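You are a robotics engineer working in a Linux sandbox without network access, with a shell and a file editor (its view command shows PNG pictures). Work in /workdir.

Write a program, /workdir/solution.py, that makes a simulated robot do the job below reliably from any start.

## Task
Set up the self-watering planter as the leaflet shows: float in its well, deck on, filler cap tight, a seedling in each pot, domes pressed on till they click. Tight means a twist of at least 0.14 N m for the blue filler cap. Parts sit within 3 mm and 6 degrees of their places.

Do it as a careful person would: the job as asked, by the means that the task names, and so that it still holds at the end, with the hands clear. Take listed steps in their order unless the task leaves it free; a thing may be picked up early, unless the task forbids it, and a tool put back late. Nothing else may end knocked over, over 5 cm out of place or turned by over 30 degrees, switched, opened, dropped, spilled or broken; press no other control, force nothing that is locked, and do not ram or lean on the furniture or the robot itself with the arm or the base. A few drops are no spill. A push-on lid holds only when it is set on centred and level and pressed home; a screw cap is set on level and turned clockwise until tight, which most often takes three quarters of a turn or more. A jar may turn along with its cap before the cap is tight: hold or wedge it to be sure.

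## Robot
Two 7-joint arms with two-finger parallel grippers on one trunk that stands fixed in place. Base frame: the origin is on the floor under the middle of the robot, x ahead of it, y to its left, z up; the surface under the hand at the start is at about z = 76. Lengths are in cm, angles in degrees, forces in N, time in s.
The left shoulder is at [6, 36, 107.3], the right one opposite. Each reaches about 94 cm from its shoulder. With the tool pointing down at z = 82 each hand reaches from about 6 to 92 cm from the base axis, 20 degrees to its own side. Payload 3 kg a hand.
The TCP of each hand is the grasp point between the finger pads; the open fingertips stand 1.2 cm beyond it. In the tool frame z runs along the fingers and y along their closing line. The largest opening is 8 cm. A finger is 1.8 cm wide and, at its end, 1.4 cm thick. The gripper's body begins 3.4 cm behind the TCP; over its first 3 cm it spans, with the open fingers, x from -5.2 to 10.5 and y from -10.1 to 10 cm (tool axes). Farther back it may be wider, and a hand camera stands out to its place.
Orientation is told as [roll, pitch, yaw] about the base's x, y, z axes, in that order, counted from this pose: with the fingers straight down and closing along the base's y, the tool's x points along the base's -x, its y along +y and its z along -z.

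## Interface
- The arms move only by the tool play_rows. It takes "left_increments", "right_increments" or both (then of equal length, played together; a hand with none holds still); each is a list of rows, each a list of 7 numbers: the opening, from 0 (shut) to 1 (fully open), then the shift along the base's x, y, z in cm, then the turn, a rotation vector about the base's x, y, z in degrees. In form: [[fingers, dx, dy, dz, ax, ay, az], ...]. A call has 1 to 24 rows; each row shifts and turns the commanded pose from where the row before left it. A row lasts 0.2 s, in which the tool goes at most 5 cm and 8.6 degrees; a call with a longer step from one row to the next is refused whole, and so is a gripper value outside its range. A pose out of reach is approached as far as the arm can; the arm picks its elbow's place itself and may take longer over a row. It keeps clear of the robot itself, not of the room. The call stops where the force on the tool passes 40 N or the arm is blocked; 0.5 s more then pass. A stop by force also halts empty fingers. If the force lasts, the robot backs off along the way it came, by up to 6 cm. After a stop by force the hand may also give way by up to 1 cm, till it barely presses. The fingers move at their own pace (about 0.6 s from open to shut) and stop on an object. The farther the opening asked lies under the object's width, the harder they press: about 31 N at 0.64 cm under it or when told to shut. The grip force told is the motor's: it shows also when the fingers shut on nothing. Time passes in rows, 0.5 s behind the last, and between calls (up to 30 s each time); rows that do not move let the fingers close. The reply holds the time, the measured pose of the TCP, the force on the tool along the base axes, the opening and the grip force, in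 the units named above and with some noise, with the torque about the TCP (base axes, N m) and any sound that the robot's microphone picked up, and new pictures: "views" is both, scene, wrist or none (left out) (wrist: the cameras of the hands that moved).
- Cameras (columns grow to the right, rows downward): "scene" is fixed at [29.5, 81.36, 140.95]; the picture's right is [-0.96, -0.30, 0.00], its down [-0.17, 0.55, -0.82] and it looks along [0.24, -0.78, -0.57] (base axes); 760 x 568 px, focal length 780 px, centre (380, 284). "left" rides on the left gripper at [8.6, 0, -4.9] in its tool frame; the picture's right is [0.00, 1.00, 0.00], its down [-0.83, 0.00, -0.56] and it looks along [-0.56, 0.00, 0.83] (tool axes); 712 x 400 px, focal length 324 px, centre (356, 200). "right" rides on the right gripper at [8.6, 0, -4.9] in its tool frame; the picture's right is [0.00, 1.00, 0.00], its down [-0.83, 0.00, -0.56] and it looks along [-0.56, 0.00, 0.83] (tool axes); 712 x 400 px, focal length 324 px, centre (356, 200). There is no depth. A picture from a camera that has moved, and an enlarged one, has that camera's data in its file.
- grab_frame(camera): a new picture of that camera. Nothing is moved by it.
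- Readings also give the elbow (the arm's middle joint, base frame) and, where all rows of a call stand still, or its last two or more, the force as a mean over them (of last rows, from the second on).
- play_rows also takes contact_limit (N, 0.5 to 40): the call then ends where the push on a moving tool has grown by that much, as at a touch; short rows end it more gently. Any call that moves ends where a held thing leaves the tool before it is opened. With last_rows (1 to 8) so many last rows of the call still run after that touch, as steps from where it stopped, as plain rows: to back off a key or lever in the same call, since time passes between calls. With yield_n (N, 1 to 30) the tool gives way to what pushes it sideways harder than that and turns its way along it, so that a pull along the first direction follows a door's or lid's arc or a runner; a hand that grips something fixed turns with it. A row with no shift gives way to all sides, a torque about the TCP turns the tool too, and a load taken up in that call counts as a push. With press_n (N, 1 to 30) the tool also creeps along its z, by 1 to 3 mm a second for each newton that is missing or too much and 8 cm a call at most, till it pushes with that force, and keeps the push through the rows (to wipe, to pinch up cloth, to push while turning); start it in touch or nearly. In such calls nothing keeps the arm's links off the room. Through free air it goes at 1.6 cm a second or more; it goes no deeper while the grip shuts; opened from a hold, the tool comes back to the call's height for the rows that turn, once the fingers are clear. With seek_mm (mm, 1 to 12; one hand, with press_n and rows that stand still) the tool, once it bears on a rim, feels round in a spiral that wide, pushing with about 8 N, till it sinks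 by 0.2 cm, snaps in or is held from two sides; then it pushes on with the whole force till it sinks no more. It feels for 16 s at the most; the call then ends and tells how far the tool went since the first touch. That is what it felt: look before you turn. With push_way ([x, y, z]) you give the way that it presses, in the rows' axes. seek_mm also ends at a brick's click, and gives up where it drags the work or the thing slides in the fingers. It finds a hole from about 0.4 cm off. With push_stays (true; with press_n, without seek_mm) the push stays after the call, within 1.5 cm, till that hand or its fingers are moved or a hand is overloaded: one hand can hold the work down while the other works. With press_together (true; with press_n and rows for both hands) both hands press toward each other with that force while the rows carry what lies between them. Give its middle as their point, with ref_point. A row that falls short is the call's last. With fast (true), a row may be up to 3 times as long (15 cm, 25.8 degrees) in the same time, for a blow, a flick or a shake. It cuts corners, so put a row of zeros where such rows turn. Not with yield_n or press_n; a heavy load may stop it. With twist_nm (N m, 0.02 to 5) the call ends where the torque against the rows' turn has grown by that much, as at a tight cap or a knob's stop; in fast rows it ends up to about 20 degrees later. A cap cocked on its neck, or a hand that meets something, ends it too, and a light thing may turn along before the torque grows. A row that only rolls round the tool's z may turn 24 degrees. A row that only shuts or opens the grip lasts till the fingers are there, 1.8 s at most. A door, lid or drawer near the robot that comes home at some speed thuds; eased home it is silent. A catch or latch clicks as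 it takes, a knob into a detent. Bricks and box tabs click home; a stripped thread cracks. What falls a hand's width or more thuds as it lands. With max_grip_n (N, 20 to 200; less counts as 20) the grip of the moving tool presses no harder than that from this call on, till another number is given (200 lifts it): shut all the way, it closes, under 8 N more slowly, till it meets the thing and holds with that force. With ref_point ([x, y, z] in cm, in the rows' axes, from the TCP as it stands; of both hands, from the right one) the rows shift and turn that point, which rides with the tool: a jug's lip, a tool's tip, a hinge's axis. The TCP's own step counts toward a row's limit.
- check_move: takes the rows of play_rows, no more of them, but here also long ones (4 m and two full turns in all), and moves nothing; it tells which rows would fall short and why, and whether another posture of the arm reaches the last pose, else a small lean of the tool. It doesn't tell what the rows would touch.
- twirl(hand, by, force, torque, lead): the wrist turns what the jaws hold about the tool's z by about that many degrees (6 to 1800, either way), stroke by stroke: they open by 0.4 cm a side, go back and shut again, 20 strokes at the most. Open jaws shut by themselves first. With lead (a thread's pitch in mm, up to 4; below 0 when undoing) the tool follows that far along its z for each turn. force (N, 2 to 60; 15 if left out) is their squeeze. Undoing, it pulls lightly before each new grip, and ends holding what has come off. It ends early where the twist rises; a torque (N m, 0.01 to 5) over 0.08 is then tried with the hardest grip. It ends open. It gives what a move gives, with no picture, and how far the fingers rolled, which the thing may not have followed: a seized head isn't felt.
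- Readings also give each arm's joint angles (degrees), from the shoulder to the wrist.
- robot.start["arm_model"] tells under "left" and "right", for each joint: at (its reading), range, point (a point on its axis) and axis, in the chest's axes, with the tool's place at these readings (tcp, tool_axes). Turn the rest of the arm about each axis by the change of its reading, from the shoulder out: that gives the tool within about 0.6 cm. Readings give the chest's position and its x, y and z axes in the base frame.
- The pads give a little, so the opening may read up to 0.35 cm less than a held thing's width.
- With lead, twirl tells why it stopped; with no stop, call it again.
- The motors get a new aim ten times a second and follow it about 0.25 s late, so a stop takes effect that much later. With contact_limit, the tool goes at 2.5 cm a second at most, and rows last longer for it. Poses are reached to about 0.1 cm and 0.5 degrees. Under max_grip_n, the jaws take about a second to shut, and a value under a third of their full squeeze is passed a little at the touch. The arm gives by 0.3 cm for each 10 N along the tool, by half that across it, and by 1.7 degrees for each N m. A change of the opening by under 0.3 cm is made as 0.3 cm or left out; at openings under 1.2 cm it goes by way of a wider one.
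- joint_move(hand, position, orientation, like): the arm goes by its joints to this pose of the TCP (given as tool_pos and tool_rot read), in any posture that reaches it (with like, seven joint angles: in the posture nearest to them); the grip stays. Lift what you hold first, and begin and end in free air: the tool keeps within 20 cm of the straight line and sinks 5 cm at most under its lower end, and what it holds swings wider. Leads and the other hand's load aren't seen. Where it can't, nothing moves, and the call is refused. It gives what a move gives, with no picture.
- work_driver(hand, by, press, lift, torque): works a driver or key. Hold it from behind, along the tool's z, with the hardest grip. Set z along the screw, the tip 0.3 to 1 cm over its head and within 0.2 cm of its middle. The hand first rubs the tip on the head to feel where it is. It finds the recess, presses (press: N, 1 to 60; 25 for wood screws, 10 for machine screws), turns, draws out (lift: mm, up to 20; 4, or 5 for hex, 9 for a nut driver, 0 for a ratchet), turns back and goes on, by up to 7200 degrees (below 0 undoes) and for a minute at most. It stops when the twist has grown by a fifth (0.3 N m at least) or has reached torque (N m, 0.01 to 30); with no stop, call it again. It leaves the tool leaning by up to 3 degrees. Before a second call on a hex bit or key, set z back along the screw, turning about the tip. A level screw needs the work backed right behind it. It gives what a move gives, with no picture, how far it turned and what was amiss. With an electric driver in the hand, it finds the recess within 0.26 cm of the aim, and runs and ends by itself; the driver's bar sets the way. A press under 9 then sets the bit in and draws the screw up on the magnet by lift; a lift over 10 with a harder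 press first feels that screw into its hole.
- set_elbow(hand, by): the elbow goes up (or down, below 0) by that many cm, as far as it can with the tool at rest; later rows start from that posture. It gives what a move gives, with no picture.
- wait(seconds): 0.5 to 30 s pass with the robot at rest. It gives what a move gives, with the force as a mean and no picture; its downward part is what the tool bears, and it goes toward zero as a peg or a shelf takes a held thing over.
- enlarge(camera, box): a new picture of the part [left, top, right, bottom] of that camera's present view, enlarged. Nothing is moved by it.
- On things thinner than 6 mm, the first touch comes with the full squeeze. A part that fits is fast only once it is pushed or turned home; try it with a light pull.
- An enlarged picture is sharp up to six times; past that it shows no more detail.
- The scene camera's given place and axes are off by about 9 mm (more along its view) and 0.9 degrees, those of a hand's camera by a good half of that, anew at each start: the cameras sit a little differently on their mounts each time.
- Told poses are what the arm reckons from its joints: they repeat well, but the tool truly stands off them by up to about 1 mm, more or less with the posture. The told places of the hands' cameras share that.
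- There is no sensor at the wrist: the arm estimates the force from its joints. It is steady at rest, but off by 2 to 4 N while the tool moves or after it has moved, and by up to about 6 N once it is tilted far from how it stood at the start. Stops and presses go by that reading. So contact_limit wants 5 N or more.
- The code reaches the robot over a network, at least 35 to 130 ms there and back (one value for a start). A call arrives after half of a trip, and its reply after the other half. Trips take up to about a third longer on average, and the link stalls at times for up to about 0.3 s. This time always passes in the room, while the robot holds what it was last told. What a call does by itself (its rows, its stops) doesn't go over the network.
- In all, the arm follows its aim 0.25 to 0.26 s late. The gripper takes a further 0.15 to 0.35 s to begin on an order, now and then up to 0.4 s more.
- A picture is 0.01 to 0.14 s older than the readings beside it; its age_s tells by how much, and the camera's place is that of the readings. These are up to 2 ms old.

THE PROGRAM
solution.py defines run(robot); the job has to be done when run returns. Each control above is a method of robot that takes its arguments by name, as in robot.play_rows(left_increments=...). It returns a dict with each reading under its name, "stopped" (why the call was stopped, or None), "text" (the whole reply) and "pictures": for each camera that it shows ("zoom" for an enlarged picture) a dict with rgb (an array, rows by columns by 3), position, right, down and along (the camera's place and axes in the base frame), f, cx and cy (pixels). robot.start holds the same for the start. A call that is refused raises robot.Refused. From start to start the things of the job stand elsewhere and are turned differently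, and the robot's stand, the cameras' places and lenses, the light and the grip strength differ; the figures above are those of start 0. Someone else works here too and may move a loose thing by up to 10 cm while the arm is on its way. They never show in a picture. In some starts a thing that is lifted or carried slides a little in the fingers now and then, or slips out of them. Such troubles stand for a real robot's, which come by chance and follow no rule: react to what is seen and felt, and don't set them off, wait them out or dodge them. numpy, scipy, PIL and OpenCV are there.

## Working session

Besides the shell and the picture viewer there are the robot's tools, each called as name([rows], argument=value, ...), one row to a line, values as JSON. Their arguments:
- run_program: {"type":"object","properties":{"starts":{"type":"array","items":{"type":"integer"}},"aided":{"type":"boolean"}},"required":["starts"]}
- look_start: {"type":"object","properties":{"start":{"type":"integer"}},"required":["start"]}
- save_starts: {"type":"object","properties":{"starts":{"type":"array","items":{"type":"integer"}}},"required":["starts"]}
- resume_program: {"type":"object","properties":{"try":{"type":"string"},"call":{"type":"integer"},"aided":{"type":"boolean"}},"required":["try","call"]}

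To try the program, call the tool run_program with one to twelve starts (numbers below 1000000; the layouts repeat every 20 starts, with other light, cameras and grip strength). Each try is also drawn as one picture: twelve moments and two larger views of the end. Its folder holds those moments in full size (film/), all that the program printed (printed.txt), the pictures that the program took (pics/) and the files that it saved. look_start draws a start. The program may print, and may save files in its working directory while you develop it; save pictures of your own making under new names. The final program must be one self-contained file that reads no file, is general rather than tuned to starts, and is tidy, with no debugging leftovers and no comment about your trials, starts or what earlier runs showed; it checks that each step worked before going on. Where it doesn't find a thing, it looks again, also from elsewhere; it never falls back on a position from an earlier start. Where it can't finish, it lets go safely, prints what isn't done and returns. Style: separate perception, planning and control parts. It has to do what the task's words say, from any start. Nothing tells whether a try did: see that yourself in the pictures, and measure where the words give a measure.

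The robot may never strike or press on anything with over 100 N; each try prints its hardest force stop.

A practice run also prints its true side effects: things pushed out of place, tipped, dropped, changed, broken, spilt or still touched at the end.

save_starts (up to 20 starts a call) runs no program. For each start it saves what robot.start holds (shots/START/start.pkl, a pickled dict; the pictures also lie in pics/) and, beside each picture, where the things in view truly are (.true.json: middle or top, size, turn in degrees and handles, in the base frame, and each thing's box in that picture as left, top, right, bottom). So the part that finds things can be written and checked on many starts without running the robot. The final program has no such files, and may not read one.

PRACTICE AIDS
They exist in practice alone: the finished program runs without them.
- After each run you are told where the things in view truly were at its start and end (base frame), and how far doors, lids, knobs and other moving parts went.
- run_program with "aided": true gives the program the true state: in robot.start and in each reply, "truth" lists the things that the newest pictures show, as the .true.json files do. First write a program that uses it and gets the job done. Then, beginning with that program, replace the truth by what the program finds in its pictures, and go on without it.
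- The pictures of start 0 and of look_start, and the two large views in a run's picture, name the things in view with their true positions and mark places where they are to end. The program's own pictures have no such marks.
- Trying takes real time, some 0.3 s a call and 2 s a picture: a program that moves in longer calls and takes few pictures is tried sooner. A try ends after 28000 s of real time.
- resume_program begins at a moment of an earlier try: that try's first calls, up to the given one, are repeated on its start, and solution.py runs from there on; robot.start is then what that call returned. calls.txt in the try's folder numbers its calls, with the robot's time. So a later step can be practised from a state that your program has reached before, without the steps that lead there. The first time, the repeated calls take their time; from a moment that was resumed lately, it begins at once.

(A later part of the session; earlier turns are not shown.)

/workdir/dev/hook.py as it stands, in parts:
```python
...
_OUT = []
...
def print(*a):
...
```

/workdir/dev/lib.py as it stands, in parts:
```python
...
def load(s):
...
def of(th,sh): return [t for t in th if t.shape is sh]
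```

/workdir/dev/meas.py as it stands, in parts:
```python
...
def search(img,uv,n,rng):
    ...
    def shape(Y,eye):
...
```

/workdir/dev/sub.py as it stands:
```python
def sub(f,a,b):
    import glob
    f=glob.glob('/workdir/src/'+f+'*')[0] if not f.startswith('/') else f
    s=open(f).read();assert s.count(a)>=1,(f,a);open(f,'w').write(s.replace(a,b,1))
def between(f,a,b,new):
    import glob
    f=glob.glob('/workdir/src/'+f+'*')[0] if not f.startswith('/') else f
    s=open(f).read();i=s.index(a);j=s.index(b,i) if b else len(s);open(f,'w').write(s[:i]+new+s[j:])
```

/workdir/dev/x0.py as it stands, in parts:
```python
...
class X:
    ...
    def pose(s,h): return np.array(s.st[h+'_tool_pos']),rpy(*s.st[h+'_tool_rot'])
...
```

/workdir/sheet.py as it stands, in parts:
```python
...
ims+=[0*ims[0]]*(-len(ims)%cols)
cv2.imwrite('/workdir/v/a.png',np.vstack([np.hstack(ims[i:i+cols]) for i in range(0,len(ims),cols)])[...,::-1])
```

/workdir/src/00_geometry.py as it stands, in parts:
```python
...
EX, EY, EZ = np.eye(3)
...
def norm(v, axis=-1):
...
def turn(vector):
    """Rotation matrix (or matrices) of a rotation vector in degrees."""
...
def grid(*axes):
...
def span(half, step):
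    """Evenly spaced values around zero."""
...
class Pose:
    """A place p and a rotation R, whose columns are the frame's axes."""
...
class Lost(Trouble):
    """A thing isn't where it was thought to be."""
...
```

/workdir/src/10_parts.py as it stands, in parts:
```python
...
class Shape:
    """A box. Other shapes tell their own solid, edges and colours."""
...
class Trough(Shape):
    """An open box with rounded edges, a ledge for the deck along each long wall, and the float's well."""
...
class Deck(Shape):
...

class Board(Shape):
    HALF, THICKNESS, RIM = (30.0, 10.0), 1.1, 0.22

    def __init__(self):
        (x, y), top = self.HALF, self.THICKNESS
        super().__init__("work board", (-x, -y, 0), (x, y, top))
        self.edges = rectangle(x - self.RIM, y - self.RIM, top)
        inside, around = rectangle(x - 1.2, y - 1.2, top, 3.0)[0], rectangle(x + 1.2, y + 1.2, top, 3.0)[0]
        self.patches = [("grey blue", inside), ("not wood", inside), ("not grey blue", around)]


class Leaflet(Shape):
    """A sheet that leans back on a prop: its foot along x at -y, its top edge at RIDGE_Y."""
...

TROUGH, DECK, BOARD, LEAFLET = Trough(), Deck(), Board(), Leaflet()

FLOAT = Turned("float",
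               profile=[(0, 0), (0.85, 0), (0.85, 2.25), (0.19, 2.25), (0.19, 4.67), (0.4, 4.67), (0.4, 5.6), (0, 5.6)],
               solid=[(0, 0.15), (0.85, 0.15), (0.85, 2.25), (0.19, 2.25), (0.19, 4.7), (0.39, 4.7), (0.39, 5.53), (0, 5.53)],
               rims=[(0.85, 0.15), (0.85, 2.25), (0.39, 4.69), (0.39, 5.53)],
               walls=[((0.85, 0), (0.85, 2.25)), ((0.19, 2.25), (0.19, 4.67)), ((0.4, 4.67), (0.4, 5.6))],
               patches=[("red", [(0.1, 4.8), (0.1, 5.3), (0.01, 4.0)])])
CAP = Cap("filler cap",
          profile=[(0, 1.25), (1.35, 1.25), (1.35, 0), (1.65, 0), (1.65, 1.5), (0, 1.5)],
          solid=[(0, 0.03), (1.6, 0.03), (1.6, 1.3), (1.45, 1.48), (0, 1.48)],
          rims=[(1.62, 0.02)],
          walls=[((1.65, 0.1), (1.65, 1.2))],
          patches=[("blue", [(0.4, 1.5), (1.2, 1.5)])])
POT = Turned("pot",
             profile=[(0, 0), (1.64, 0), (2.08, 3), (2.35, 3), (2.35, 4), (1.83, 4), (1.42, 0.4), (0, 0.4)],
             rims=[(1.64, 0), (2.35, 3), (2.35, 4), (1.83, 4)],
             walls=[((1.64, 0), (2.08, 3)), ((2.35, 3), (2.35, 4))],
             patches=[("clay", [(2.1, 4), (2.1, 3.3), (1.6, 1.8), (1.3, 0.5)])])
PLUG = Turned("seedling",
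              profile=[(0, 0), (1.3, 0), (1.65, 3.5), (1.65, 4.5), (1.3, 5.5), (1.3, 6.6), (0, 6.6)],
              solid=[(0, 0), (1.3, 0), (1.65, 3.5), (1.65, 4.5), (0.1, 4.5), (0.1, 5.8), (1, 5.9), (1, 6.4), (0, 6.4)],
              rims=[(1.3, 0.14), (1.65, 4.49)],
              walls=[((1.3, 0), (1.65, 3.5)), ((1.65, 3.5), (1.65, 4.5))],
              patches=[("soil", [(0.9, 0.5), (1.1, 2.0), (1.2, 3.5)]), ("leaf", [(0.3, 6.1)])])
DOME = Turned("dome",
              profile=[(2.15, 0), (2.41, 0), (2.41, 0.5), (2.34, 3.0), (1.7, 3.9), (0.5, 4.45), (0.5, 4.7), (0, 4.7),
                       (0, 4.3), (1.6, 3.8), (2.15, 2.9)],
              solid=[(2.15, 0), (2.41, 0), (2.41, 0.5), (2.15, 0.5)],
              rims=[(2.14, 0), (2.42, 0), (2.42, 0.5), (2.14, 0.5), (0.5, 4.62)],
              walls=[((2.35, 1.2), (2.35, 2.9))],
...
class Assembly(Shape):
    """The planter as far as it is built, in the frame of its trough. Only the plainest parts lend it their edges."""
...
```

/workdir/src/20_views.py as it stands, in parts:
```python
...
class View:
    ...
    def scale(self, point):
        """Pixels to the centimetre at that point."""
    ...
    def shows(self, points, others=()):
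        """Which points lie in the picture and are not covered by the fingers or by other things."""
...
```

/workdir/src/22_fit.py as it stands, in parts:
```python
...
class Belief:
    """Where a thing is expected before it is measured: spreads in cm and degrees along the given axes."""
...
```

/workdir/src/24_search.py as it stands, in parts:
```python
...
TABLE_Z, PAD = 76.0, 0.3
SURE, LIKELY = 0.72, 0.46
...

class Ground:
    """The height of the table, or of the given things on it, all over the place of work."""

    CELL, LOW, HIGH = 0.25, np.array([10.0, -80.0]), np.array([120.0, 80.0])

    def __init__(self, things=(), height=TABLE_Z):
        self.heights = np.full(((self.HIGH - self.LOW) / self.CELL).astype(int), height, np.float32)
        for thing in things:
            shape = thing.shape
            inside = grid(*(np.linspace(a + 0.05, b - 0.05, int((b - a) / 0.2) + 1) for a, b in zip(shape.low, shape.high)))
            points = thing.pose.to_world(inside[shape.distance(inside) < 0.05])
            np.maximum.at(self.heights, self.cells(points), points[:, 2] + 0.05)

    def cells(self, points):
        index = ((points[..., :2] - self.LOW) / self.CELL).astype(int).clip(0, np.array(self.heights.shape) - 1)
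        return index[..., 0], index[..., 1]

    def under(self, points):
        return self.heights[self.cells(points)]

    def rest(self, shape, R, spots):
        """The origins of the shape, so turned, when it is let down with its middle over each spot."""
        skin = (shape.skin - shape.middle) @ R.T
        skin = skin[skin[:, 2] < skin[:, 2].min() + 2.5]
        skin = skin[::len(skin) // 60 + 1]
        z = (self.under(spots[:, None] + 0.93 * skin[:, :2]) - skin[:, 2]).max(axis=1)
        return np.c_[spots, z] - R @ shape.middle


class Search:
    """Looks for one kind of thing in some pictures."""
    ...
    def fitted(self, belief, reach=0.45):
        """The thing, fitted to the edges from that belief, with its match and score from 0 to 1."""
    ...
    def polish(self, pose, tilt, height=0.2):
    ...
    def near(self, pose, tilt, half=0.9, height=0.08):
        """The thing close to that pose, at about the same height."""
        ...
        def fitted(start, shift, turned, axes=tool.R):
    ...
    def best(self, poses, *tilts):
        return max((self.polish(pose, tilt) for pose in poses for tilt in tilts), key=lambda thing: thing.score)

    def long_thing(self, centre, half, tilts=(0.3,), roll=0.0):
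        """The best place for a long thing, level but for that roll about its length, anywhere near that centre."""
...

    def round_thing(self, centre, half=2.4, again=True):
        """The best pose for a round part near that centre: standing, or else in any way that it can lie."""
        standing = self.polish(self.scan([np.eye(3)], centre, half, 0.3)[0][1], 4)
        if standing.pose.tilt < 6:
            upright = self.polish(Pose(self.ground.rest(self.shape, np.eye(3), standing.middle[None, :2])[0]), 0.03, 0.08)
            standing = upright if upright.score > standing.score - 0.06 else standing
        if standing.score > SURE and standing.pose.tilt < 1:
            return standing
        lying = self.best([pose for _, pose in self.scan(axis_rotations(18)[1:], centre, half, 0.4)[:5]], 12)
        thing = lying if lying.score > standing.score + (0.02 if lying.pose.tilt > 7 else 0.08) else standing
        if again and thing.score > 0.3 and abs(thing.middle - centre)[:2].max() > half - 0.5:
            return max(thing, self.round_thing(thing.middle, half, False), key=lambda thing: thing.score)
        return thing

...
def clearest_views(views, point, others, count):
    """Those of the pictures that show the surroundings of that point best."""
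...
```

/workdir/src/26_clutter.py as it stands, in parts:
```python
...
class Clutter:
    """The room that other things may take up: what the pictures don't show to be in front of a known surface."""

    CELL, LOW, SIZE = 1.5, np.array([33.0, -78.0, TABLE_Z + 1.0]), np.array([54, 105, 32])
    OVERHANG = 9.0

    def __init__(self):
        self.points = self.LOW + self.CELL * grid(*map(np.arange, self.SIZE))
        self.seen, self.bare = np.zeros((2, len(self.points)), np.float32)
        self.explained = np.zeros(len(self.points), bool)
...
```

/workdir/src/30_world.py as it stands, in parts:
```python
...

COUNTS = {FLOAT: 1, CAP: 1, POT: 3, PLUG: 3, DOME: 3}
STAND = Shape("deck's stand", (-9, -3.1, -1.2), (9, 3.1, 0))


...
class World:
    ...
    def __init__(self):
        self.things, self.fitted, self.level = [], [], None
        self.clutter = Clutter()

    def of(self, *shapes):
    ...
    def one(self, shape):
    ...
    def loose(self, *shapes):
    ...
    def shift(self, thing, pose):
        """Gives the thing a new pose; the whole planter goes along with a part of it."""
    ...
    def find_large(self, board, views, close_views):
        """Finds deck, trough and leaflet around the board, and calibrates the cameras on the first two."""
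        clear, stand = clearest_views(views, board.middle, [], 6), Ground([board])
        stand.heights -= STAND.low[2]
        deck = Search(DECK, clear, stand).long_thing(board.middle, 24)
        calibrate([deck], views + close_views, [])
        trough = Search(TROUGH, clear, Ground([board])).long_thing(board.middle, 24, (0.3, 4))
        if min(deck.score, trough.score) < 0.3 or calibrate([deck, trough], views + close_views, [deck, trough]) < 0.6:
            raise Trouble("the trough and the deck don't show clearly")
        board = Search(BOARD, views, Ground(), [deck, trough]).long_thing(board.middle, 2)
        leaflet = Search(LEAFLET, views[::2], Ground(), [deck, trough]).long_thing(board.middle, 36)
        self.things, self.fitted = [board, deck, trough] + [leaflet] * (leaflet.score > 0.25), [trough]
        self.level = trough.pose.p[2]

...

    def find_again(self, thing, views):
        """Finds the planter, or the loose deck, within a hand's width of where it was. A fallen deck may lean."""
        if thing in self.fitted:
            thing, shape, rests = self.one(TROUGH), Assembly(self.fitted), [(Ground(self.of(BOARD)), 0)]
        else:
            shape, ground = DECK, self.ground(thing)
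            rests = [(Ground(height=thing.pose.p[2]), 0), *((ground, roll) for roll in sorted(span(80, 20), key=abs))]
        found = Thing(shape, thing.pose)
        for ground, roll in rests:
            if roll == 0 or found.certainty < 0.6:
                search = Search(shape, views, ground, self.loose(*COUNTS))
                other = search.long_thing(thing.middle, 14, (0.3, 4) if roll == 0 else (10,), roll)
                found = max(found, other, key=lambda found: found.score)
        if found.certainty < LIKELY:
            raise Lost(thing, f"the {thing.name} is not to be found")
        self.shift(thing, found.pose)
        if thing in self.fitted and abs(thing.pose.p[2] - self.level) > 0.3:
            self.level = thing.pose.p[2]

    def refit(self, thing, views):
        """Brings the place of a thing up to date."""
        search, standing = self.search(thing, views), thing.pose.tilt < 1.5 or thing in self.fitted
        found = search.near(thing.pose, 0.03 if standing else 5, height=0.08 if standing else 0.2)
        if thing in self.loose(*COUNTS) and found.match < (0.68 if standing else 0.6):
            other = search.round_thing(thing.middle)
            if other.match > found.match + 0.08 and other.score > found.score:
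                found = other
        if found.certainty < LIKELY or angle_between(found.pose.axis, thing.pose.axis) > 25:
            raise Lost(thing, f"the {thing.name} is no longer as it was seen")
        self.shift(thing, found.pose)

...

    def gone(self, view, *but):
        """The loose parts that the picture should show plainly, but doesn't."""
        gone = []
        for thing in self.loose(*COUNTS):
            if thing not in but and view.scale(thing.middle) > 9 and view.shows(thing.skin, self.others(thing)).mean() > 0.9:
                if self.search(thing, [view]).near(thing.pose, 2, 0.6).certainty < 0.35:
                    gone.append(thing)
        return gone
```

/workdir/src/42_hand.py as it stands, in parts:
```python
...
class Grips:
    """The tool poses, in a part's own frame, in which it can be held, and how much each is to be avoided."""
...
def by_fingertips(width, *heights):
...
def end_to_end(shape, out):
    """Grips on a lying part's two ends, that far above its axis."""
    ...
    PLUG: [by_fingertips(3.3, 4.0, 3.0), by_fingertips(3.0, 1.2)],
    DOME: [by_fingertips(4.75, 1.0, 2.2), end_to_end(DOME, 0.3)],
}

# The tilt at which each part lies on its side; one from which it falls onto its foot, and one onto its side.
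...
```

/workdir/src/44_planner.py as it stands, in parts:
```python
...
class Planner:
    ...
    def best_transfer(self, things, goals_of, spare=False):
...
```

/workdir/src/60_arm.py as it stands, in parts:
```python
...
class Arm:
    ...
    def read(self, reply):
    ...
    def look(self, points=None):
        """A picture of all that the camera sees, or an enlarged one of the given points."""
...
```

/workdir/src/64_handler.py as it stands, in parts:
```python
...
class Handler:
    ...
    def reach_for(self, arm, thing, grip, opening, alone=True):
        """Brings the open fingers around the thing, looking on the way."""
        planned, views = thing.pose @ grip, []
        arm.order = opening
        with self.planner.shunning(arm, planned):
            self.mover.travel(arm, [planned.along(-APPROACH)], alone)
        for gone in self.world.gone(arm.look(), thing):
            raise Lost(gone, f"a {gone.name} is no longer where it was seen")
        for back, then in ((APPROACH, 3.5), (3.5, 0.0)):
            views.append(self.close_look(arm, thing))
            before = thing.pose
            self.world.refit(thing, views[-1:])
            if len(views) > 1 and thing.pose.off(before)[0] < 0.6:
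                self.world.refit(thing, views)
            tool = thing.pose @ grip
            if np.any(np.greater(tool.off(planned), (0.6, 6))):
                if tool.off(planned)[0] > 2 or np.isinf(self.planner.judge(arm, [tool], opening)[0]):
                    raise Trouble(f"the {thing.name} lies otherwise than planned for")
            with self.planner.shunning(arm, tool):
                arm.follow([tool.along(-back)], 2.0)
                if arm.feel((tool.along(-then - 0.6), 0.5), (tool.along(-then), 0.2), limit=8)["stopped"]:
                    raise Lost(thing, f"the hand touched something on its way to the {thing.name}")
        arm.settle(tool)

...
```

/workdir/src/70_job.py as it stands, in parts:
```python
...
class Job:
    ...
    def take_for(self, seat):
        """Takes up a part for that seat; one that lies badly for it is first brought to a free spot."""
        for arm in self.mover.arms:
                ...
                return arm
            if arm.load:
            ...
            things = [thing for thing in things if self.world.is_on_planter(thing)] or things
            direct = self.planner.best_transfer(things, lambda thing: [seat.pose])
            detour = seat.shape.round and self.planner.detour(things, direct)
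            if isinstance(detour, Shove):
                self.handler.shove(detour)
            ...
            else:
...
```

```bash
cd /workdir && grep -v "File\|^    [a-z]\|Traceback\|\^\^\|^$" runs/025_start5/trace.txt | cut -c1-230 | sed -n '120,140p'; for r in 025_start1 025_start8 025_start3; do echo "## $r"; grep -A14 "FAULT" runs/$r/trace.txt | cut -c1-200; done; cat dev/t44.py dev/t45.py
```

```text
  673 392   seen_in pot True [(0.76, 0.8, [0.02, -0.0, -0.01], 0.1), (0.76, 0.8, [0.04, -0.01, -0.03], 0.3)]
  673 392 == put pot 3 in
  673 392 !! To put pot 3 in: no pot can be grasped.
  692 401   planter ['0.83']  err[-0.02  0.02  0.05] tilt 0.2/0 yaw-0.5
  692 401   seen_in pot False [(0.14, 0.18, [0.06, 0.03, 0.15], 0.2), (0.13, 0.16, [0.43, 0.07, 0.1], 5.4)]
  692 401   parts pot [([68.1, 5.5, 79.1], 0.68, 79)] doubt 0
  692 401 !! To put pot 3 in: no pot can be grasped.
  712 410   planter ['0.84']  err[-0.03  0.01  0.05] tilt 0.2/0 yaw-0.5
  712 410   seen_in pot False [(0.14, 0.17, [0.07, 0.06, 0.09], 0.2), (0.14, 0.19, [0.59, 0.13, 0.23], 7.8)]
  712 410   parts pot [([68.1, 5.5, 79.1], 0.68, 79)] doubt 0
  712 410 !! To put pot 3 in: no pot can be grasped.
  732 419   planter ['0.85']  err[-0.02  0.02  0.05] tilt 0.2/0 yaw-0.5
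  732 419   seen_in pot False [(0.13, 0.16, [0.01, 0.01, 0.14], 0.1), (0.16, 0.21, [0.34, 0.1, 0.28], 3.2)]
  732 419   parts pot [([68.1, 5.5, 79.1], 0.68, 79)] doubt 1
  732 419 !! To put pot 3 in: no pot can be grasped.
  755 428   planter ['0.86']  err[-0.03  0.02  0.05] tilt 0.2/0 yaw-0.5
  755 428   seen_in pot False [(0.13, 0.17, [0.04, 0.1, 0.03], 0.2), (0.14, 0.18, [0.52, -0.28, 0.03], 7.8)]
  755 428   parts pot [([68.1, 5.5, 79.1], 0.7, 79)] doubt 0
  755 428 !! To put pot 3 in: no pot can be grasped.
<run_path>.Lost: no pot can be grasped
During handling of the above exception, another exception occurred:
## 025_start1
  198 142 FAULT drop/deck/0/0.3/0
  203 146 dropped [ 58.55 -10.    85.08]  err[0.75 0.1  6.08] tilt 0.2/16 yaw-0.1
  203 146 !! To put the deck on: the deck was dropped on purpose.
  221 159   found again deck s0.74 m0.74 n28 [ 57.93 -10.15  78.96] -90  err[ 0.13 -0.05 -0.04] tilt 16.6/16 yaw-0.0
  221 159 !! To put the deck on: no deck can be grasped.
  245 172   found again deck s0.74 m0.74 n28 [ 57.9  -10.14  78.98] -90  err[ 0.1  -0.04 -0.02] tilt 16.4/16 yaw0.0
  245 172 !! To put the deck on: no deck can be grasped.
  270 185   found again deck s0.74 m0.73 n28 [ 57.91 -10.13  78.97] -90  err[ 0.11 -0.03 -0.03] tilt 16.5/16 yaw0.0
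  270 185 !! To put the deck on: no deck can be grasped.
  294 198   found again deck s0.75 m0.74 n28 [ 57.91 -10.15  78.96] -90  err[ 0.11 -0.05 -0.04] tilt 16.4/16 yaw0.0
  294 198 !! To put the deck on: no deck can be grasped.
  294 198 Traceback (most recent call last):
  File "solution.py", line 2177, in attempt
    action()
    ~~~~~~^^
## 025_start8
  204 145 FAULT drop/deck/0/0.8/0
  210 149 dropped [62.44 10.02 89.55]  err[1.54 0.02 6.65] tilt 0.2/33 yaw0.0
  210 149 !! To put the deck on: the deck was dropped on purpose.
  228 162   found again deck s0.52 m0.47 n116 [61.15  9.84 82.4 ] -89  err[ 0.25 -0.16 -0.5 ] tilt 23.0/33 yaw0.9
  228 162 take left deck w2.2 cost 3.7 [61.4  9.  82. ] y2 l[ -3. -23.] -> [61.2 10.  82.4] tilt 23>0
  246 165 !! To put the deck on: a dome is no longer where it was seen.
  264 177   parts dome [([59.2, -16.3, 79.5], 0.84, 0), ([66.4, -16.2, 79.5], 0.83, 0), ([81.3, -14.9, 78.3], 0.87, 0)] doubt 0
  264 177 take left deck w2.2 cost 3.7 [61.4  9.  82. ] y2 l[ -3. -23.] -> [61.2 10.  82.4] tilt 23>0
  273 182 !! To put the deck on: a dome is no longer where it was seen.
  291 194   parts dome [([59.2, -16.3, 79.5], 0.84, 0), ([66.4, -16.2, 79.5], 0.83, 0), ([81.4, -15.0, 78.3], 0.87, 0)] doubt 0
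  291 194 take left deck w2.2 cost 3.7 [61.4  9.  82. ] y2 l[ -3. -23.] -> [61.2 10.  82.4] tilt 23>0
  300 199 !! To put the deck on: a dome is no longer where it was seen.
  318 211   parts dome [([59.2, -16.3, 79.5], 0.84, 0), ([66.4, -16.2, 79.5], 0.83, 0), ([81.3, -14.9, 78.3], 0.87, 0)] doubt 0
  318 211 take left deck w2.2 cost 3.7 [61.4  9.  82. ] y2 l[ -3. -23.] -> [61.2 10.  82.4] tilt 23>0
  327 216 !! To put the deck on: a dome is no longer where it was seen.
## 025_start3
  199 143 FAULT drop/deck/0/0.55/0
  204 147 dropped [ 59.73 -10.28  89.61]  err[-5.67 -0.28 11.71] tilt 0.2/178 yaw-8.9
  204 147 !! To put the deck on: the deck was dropped on purpose.
  221 160   found again deck s0.72 m0.69 n28 [65.42 -9.91 79.48] -81  err[0.02 0.09 1.58] tilt 1.5/178 yaw-0.5
  221 160 take right deck w2.2 cost 6.9 [ 65.5 -10.7  79.8] y9 l[-2. -0.] -> [ 56.1 -10.3  82.4] tilt 2>0
  227 164   refit deck 1 s0.69 m0.67 n1 [65.41 -9.92 79.53] t2  err[0.01 0.08 1.63] tilt 1.6/178 yaw-0.4
  231 167   refit deck 1 s0.67 m0.67 n1 [65.42 -9.92 79.51] t2  err[0.02 0.08 1.61] tilt 1.6/178 yaw-0.4
  231 167   refit deck 2 s0.71 m0.69 n1 [65.41 -9.92 79.52] t2  err[0.01 0.08 1.62] tilt 1.6/178 yaw-0.4
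  246 177   held deck m0.76 slid [0.13 0.03 0.02] [-0.05 -0.11  0.35]  err[-0.03  0.02  1.64] tilt 0.1/180 yaw0.1
  246 178   planter ['0.88']  err[-0.06  0.07  0.03] tilt 0.1/0 yaw0.2
  246 178   base trough ['0.87'] [ 56.04 -10.22  80.03]  err[-0.06  0.08  0.03] tilt 0.1/0 yaw0.2
  251 180   lowered left 0.03 off [ 0.02 -0.08  0.03] F [-0.3  3.7  0.1] op 2.1 dq 12
  255 183   planter ['0.87', '0.87']  err[-0.06  0.1   0.03] tilt 0.1/0 yaw0.2
  255 183   seen_in deck True [(0.71, 0.7, [0.03, -0.0, -0.01], 0.2), (0.72, 0.71, [0.05, -0.03, -0.01], 0.7)]
  255 183 == screw the filler cap tight
"draw MC cases from above"
import sys
B=sys.argv[1:];sys.argv=['x'];exec(open('/workdir/dev/t43.py').read())
ims=[]
for seed in map(int,B):
    s,W,P,r,seat,t=case(seed);im=np.full((300,300,3),255,np.uint8)
    px=lambda p:np.int32(np.c_[150-(p[:,1]-t.middle[1])*9,150-(p[:,0]-t.middle[0])*9])
    for o in sorted(W.things,key=lambda o:o.middle[2]):
        c=(255,0,0) if o is t else {BOARD:(220,230,240),TROUGH:(150,150,150),DECK:(0,160,0),LEAFLET:(200,200,100),POT:(200,120,60),PLUG:(90,60,30),DOME:(120,200,255),CAP:(0,0,255),FLOAT:(255,150,150)}.get(o.shape,(0,0,0))
        cv2.fillConvexPoly(im,cv2.convexHull(px(o.skin)),c)
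    cv2.line(im,tuple(px(t.middle[None])[0]),tuple(px(t.pose.along(t.shape.height).p[None])[0]),(0,0,0),2)
    cv2.putText(im,f'{seed} {t.name}',(4,16),0,.55,(0,0,0),2);cv2.rectangle(im,(0,0),(299,299),(0,0,0));ims.append(im)
save(ims,6,.8)
"why no shove"
import sys
B=sys.argv[1:];sys.argv=['x'];exec(open('/workdir/dev/t43.py').read())
import inspect
src=open('/workdir/src/44_planner.py').read();src=src[src.index('    def shoves'):src.index('    def room')]
src=src.replace("            if far < 2:","            print('  ',arm.hand,round(wrap(way)),'far',far,'merit %.1f'%(merit[far]-merit[0]),gaps[:6].round(1))\n            if far < 2:")
src=src.replace("            costs += np.max","            print('      ok stances',np.isfinite(self.stances(arm,tools,0)).sum(),'appr',np.isfinite(costs).sum(),'tip',tip)\n            costs += np.max")
src=src.replace("            plans += ","            print('      ok path',np.isfinite(costs).sum())\n            plans += ")
exec('class X:\n'+src);Planner.shoves=X.shoves
for seed in map(int,B):
    s,W,P,r,seat,t=case(seed);print(seed,t.name,t.middle)
    P.shoves(Arm(r,'left' if t.middle[1]>0 else 'right'),t)
```

View /workdir/runs/025_start5/film.png

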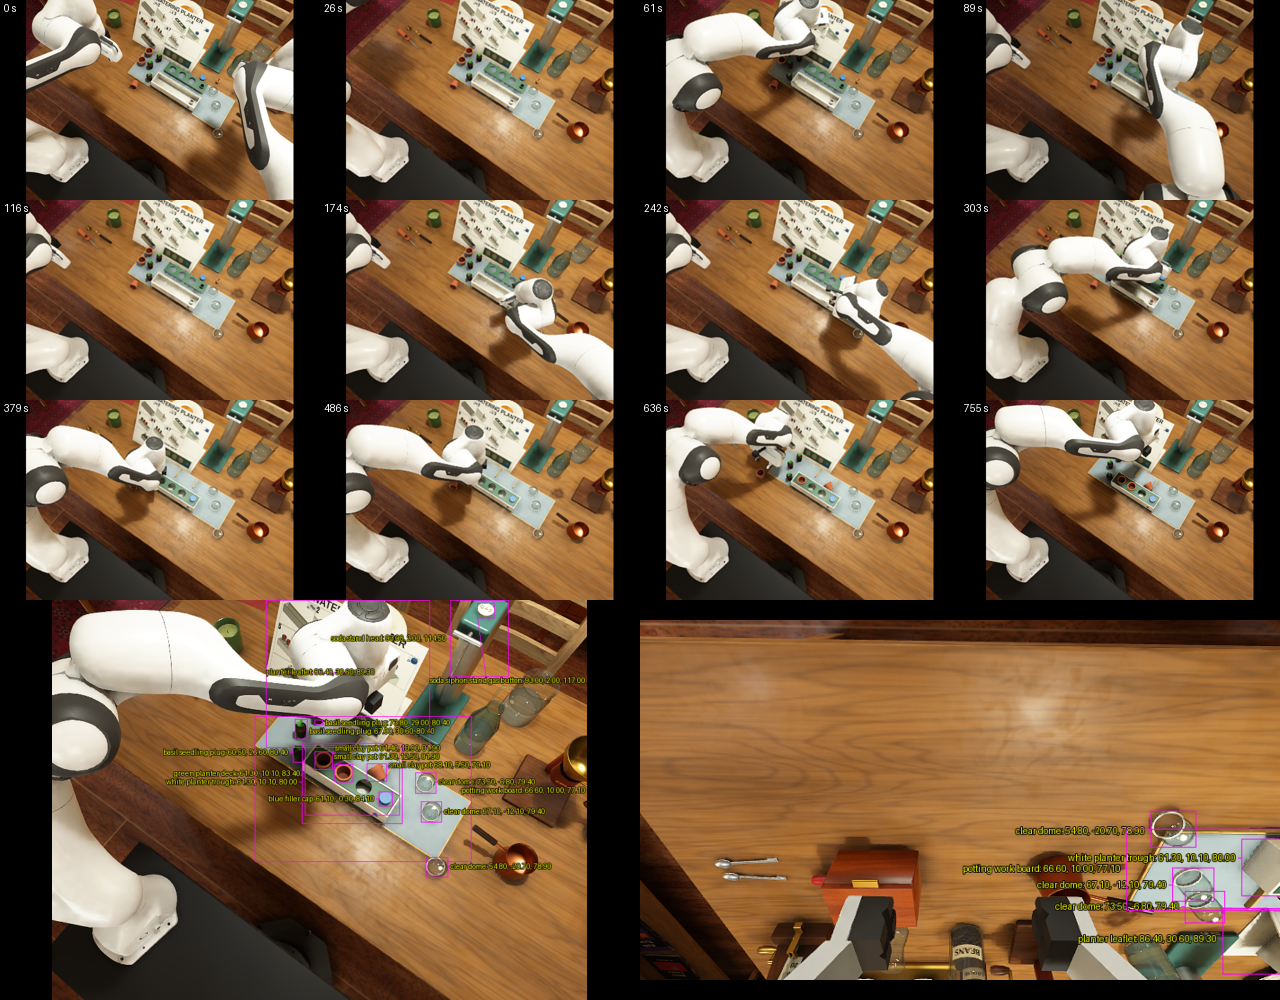

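```bash
cd /workdir && cat > dev/pic.py <<'E'
"pic.py RUN calls... : shows the logged pictures"
import sys,pickle,cv2,numpy as np
s,log=pickle.load(open(f'/workdir/runs/{sys.argv[1]}/log.pkl','rb'))
ims=[]
for n in map(int,sys.argv[2:]):
    while not (isinstance(log[n-1][2],dict) and log[n-1][2]['pictures']): n+=1
    p=next(iter(log[n-1][2]['pictures'].values()));im=cv2.imdecode(p['rgb'],-1)[...,:3].copy();im=cv2.resize(im,(712,400));cv2.putText(im,str(n),(4,18),0,.6,(255,255,0),2);ims.append(im);print(n,{k:v for k,v in p.items() if k!='rgb'})
ims+=[0*ims[0]]*(len(ims)%2 if len(ims)>1 else 0)
cv2.imwrite('/workdir/v/a.png',np.vstack([np.hstack(ims[i:i+2]) for i in range(0,len(ims),2)])[...,::-1])
E
python dev/pic.py 025_start8 150 154 158 165
```

```text
152 {'position': array([ 40.02,   9.94, 120.2 ]), 'right': array([1.0e-04, 1.0e+00, 7.6e-03]), 'down': array([ 0.8076, -0.0046,  0.5898]), 'along': array([ 0.5898,  0.006 , -0.8075]), 'f': 323.6, 'cx': 356.0, 'cy': 200.0, 'age_s': 0.047}
155 {'position': array([ 51.21,  29.44, 120.22]), 'right': array([ 0.8634,  0.5045, -0.0069]), 'down': array([ 0.4117, -0.6968,  0.5874]), 'along': array([ 0.2915, -0.51  , -0.8094]), 'f': 323.6, 'cx': 356.0, 'cy': 200.0, 'age_s': 0.016}
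158 {'position': array([ 73.64,  29.45, 120.12]), 'right': array([ 8.647e-01, -5.022e-01,  3.000e-04]), 'down': array([-0.4035, -0.6945,  0.5957]), 'along': array([-0.2989, -0.5153, -0.8032]), 'f': 323.6, 'cx': 356.0, 'cy': 200.0, 'age_s': 0.028}
165 {'position': array([48.1 ,  9.3 , 91.51]), 'right': array([-0.0201,  0.9972, -0.0717]), 'down': array([0.5453, 0.0711, 0.8352]), 'along': array([ 0.838 , -0.0223, -0.5452]), 'f': 323.6, 'cx': 356.0, 'cy': 200.0, 'age_s': 0.02}
```

View /workdir/v/a.png

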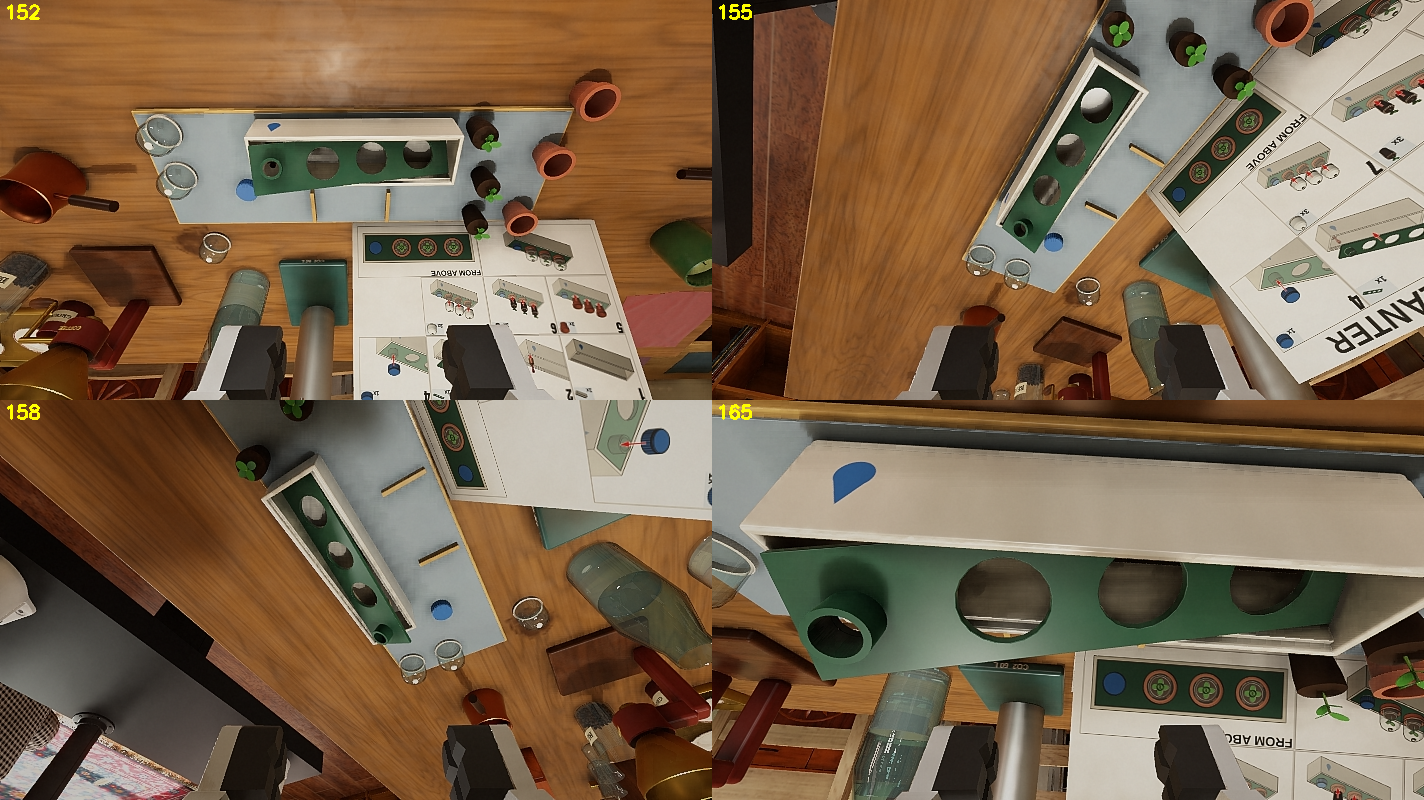

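```bash
cd /workdir && cp -r src dev/src_025 && python - <<'E'
exec(open('/workdir/dev/sub.py').read())
sub('30','''STAND = Shape("deck's stand", (-9, -3.1, -1.2), (9, 3.1, 0))
''','')
sub('10','''class Board(Shape):''','''class Stand(Shape):
    """The two battens on which the deck lies at first, in the deck's frame."""

    def __init__(self):
        super().__init__("deck's stand", (-6.4, -3.1, -1.2), (6.4, 3.1, 0))

    def distance(self, points):
        return np.maximum(super().distance(points), 5.6 - abs(points[..., 0]))


class Board(Shape):''')
sub('10','TROUGH, DECK, BOARD, LEAFLET = Trough(), Deck(), Board(), Leaflet()','TROUGH, DECK, STAND, BOARD, LEAFLET = Trough(), Deck(), Stand(), Board(), Leaflet()')
between('30','    def find_again','    def refit(self','''    def find_again(self, thing, views):
        """Finds the planter, or the loose deck, within a hand's width of where it was."""
        others = self.loose(*COUNTS)
        if thing in self.fitted:
            thing = self.one(TROUGH)
            found = Search(Assembly(self.fitted), views, Ground(self.of(BOARD)), others).long_thing(thing.middle, 14, (0.3, 4))
        else:
            on_stand = Search(DECK, views, Ground(height=STAND_Z), others).long_thing(thing.middle, 14, (0.3, 4))
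            found = self.search(thing, views).fallen_thing(thing.middle, 14, on_stand)
        if found.certainty < LIKELY:
            raise Lost(thing, f"the {thing.name} is not to be found")
        self.shift(thing, found.pose)
        if thing in self.fitted and abs(thing.pose.p[2] - self.level) > 0.3:
            self.level = thing.pose.p[2]

''')
sub('30','''COUNTS = {FLOAT: 1, CAP: 1, POT: 3, PLUG: 3, DOME: 3}
''','''COUNTS = {FLOAT: 1, CAP: 1, POT: 3, PLUG: 3, DOME: 3}
STAND_Z = TABLE_Z + BOARD.THICKNESS - STAND.low[2]
''')
sub('30','''        clear, stand = clearest_views(views, board.middle, [], 6), Ground([board])
        stand.heights -= STAND.low[2]
        deck = Search(DECK, clear, stand).long_thing(board.middle, 24)
''','''        clear = clearest_views(views, board.middle, [], 6)
        deck = Search(DECK, clear, Ground(height=STAND_Z)).long_thing(board.middle, 24)
''')
sub('24','''    def round_thing(self''','''    def fallen_thing(self, centre, half, found):
        """A long thing that may have fallen, and lean or lie upside down; found is the best guess so far."""
        for roll in sorted(span(80, 20), key=abs):
            if roll == 0 or found.certainty < 0.6:
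                found = best_of([found, self.long_thing(centre, half, (10,) if roll else (0.3, 4), roll)])
        for _ in range(3):
            if found.score < SURE:
                jolts = [Pose(z * EZ, turn([roll, pitch, 0])) for roll, pitch, z in grid((-10, 0, 10), (-5, 0, 5), (-0.5, 0.5))]
                found = best_of([found, *(self.fitted(Belief(found.pose @ jolt)) for jolt in jolts)])
        upturned = self.polish(found.pose @ Pose(0.5 * EZ, turn(180 * EX)), 4)
        return upturned if upturned.score > found.score + 0.02 else found

    def round_thing(self''')
sub('24','''class Ground:''','''def best_of(things):
    return max(things, key=lambda thing: thing.score)


class Ground:''')
sub('24','return max((self.polish(pose, tilt) for pose in poses for tilt in tilts), key=lambda thing: thing.score)','return best_of(self.polish(pose, tilt) for pose in poses for tilt in tilts)')
sub('24','return max(thing, self.round_thing(thing.middle, half, False), key=lambda thing: thing.score)','return best_of([thing, self.round_thing(thing.middle, half, False)])')
between('30','    def gone(self',None,'''    def check_neighbours(self, view, but):
        """Sees that the loose parts that the picture should show plainly are there. Each place is doubted but once."""
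        for thing in self.loose(*COUNTS):
            plain = view.scale(thing.middle) > 9 and view.shows(thing.skin, self.others(thing)).mean() > 0.9
            if plain and thing is not but and all(norm(thing.middle - place) > 1 for place in self.doubted_places):
                if self.search(thing, [view]).near(thing.pose, 2, 0.6).certainty < 0.35:
                    self.doubted_places.append(thing.middle)
                    raise Lost(thing, f"a {thing.name} is no longer where it was seen")


''')
sub('30','''        self.clutter = Clutter()
''','''        self.clutter, self.doubted_places = Clutter(), []
''')
sub('64','''        for gone in self.world.gone(arm.look(), thing):
            raise Lost(gone, f"a {gone.name} is no longer where it was seen")
''','''        self.world.check_neighbours(arm.look(), thing)
''')
sub('42','''    DOME: [by_fingertips(4.75, 1.0, 2.2), end_to_end(DOME, 0.3)],
''','''    DOME: [by_fingertips(4.75, 1.0, 2.2), end_to_end(DOME, 0.3)],
    DECK: [Grips(2.2, [(x, 0, z, abs(x) + 6 * z) for x in (0.8, -5.6) for z in (0.25, 0.65, 1.03)], (90, -90), span(40, 10), 1.6)],
''')
sub('70','''            direct = self.planner.best_transfer(things, lambda thing: [seat.pose])
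            detour = seat.shape.round and self.planner.detour(things, direct)
''','''            direct, detour = self.planner.best_transfer(things, lambda thing: [seat.pose]), None
            if seat.shape.round:
                detour = self.planner.detour(things, direct)
            elif not direct:
                direct = self.planner.best_transfer(things, lambda thing: [seat.pose], spare=True)
''')
E
cat > dev/t49.py <<'E'
"replay up to a call and go on till the next take; prints the trace's tail"
import sys
src=open('/workdir/dev/replay.py').read();sys.argv+=['quiet'];exec(src)
print(*[l[:200] for l in _OUT[-4:]],sep='\n')
E
(python dev/t49.py 025_start8 162 > /tmp/a.txt 2>&1; python dev/t49.py 025_start1 159 >> /tmp/a.txt 2>&1) & python dev/t49.py 025_start3 160 > /tmp/b.txt 2>&1; wait; cat /tmp/a.txt /tmp/b.txt
```

```text
  208 155 take left deck w2.2 cost 0.4 [62.5  9.2 89.1] y0 l[-0. -0.] -> [61.2 10.  82.4] tilt 0>0
  208 157 !! To put the deck on: the left arm did not get where it should: it fell short.
  208 157 take right deck w2.2 cost 2.1 [62.5  9.2 89.1] y0 l[-0. -0.] -> [61.2 10.  82.4] tilt 0>0
  208 160 !! To put the deck on: the left arm did not get where it should: it fell short.
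  148 108 take left float w0.8 cost 16.9 [ 71.4 -14.3  81.5] y-165 l[  8. -29.] -> [ 51.3 -20.4  77.9] tilt 0>0
  148 110 !! To put the float in its well: the right arm did not get where it should: it fell short.
  148 110 take right float w0.8 cost 17.7 [ 72.  -14.2  81.5] y75 l[29. -8.] -> [ 51.3 -20.4  77.9] tilt 0>0
  148 113 !! To put the float in its well: the right arm did not get where it should: it fell short.
  202 151 take right deck w2.2 cost 0.4 [ 59.8 -11.   89.1] y0 l[0. 0.] -> [ 56.1 -10.3  82.4] tilt 0>0
  202 153 !! To put the deck on: the right arm did not get where it should: it fell short.
  202 153 take left deck w2.2 cost 2.3 [ 59.8 -11.   89.1] y0 l[0. 0.] -> [ 56.1 -10.3  82.4] tilt 0>0
  202 155 !! To put the deck on: the right arm did not get where it should: it fell short.
```

```bash
cd /workdir && cat dev/t35.py; echo ------; cat dev/t36.py
```

```text
"store world + views at a find_again call: t35.py RUN"
import sys
RUN0=sys.argv[1]
src=open('/workdir/dev/replay.py').read()
a,b=src.split("_T['echo']=True")
sys.argv=['x',RUN0,'own','quiet']
exec(a)
def grab(w,thing,views):
    names={id(v):k for k,v in globals().items() if k.isupper()}
    pickle.dump(dict(things=[(names[id(t.shape)],t.pose.p,t.pose.R,t in w.fitted) for t in w.things],level=w.level,what=names[id(thing.shape)],truth=_T['truth'],
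      views=[(dict(right=v.told.R[:,0],down=v.told.R[:,1],along=v.told.R[:,2],position=v.told.p,f=v.f,cx=v.centre[0]+.5,cy=v.centre[1]+.5,rgb=v.rgb),v.tool.p,v.tool.R,2*norm(v.fingers[0].pose.p-v.tool.p),v.camera.mount.p,v.camera.mount.R,v.camera.cast) for v in views]),open(f'/workdir/dev/fa_{RUN0}_{len(_LOG)}.pkl','wb'))
    _p(RUN0,len(_LOG),thing.name)
    if thing.shape is TROUGH and len(w.fitted)>2: raise End
_p=_print
before(World,'find_again',grab)
exec("_T['echo']=True"+b)
------
"find_again offline"
import sys,glob,os,pickle,time
os.environ['OMP_NUM_THREADS']='1';os.environ['OPENBLAS_NUM_THREADS']='1'
for _f in sorted(glob.glob('/workdir/src/[0-9]*.py')): exec(compile(open(_f).read(),_f,'exec'))
_s=open('/workdir/dev/lib.py').read();exec(_s[_s.index('def draw'):])
np.set_printoptions(precision=2,suppress=True,linewidth=200)
def load(f):
    d=pickle.load(open(f,'rb'));w=World();w.level=d['level']
    for n,p,R,fit in d['things']:
        t=Thing(globals()[n],Pose(p,R));w.things.append(t)
        if fit: w.fitted.append(t)
    w.fitted.sort(key=lambda t:t.shape is not TROUGH)
    vs=[]
    for pic,p,R,op,mp,mR,cast in d['views']:
        c=Camera();c.mount=Pose(mp,mR);c.cast=cast;vs.append(View(c,pic,Pose(p,R),op))
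    return w,w.one(globals()[d['what']]),vs,d['truth']
if __name__=='__main__':
  ims=[]
  for f in sys.argv[1:]:
    w,t,vs,truth=load(f);t0=time.time()
    F=[];old=Search.fitted
    def fitted(s,*a):
        r=old(s,*a);F.append(r);return r
    Search.fitted=fitted
    try: w.find_again(t,vs);res='ok'
    except Lost as e: res=str(e)
    Search.fitted=old
    q=[q for q in truth if q['name'].endswith(t.name)][0]
    print(f,res,t.middle-q['centre'],round(wrap(t.pose.yaw-q['yaw']),1),sorted([(round(x.score,2),round(x.match,2),round(norm(x.middle-q['centre']),1)) for x in F])[::-1][:5],'%.0fs'%(time.time()-t0))
    ims+=[draw(v,w.fitted if t in w.fitted else [t]) for v in vs]
  save(ims,4,.6)
```

```bash
cd /workdir && sed -i 's/if thing.shape is TROUGH and len(w.fitted)>2: raise End/if thing.shape is DECK or len(w.fitted)>2: raise End/' dev/t35.py && sed -i "s/round(wrap(t.pose.yaw-q\['yaw'\]),1),/round(wrap(t.pose.yaw-q['yaw']),1),'tilt',round(t.pose.tilt),q['tilt'],/" dev/t36.py && ( (python dev/t35.py 025_start8; python dev/t35.py 025_start1) & python dev/t35.py 025_start3; wait ) && python dev/t36.py dev/fa_025* dev/fa_022_start2_133.pkl
```

```text
025_start8 162 deck
025_start3 160 deck
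025_start1 159 deck
dev/fa_025_start1_159.pkl ok [ 0.12 -0.06 -0.02] 0.0 tilt 17 16 [(0.78, 0.78, np.float64(0.1)), (0.78, 0.78, np.float64(0.1)), (0.78, 0.78, np.float64(0.1)), (0.78, 0.78, np.float64(0.1)), (0.78, 0.78, np.float64(0.1))] 3s
dev/fa_025_start3_160.pkl ok [0.03 0.05 0.42] -0.4 tilt 179 178 [(0.86, 0.85, np.float64(0.4)), (0.73, 0.7, np.float64(1.6)), (0.73, 0.7, np.float64(1.6)), (0.73, 0.69, np.float64(1.6)), (0.73, 0.69, np.float64(1.6))] 4s
dev/fa_025_start8_162.pkl ok [-0.02 -0.02 -0.03] 0.1 tilt 33 33 [(0.82, 0.81, np.float64(1.5)), (0.82, 0.8, np.float64(0.0)), (0.82, 0.8, np.float64(0.0)), (0.82, 0.8, np.float64(0.0)), (0.77, 0.75, np.float64(0.1))] 18s
dev/fa_022_start2_133.pkl ok [-0.12  0.05  0.1 ] 0.0 tilt 0 0 [(0.72, 0.75, np.float64(0.2)), (0.72, 0.75, np.float64(0.2)), (0.72, 0.75, np.float64(0.2)), (0.72, 0.75, np.float64(0.2)), (0.72, 0.75, np.float64(0.2))] 4s
```

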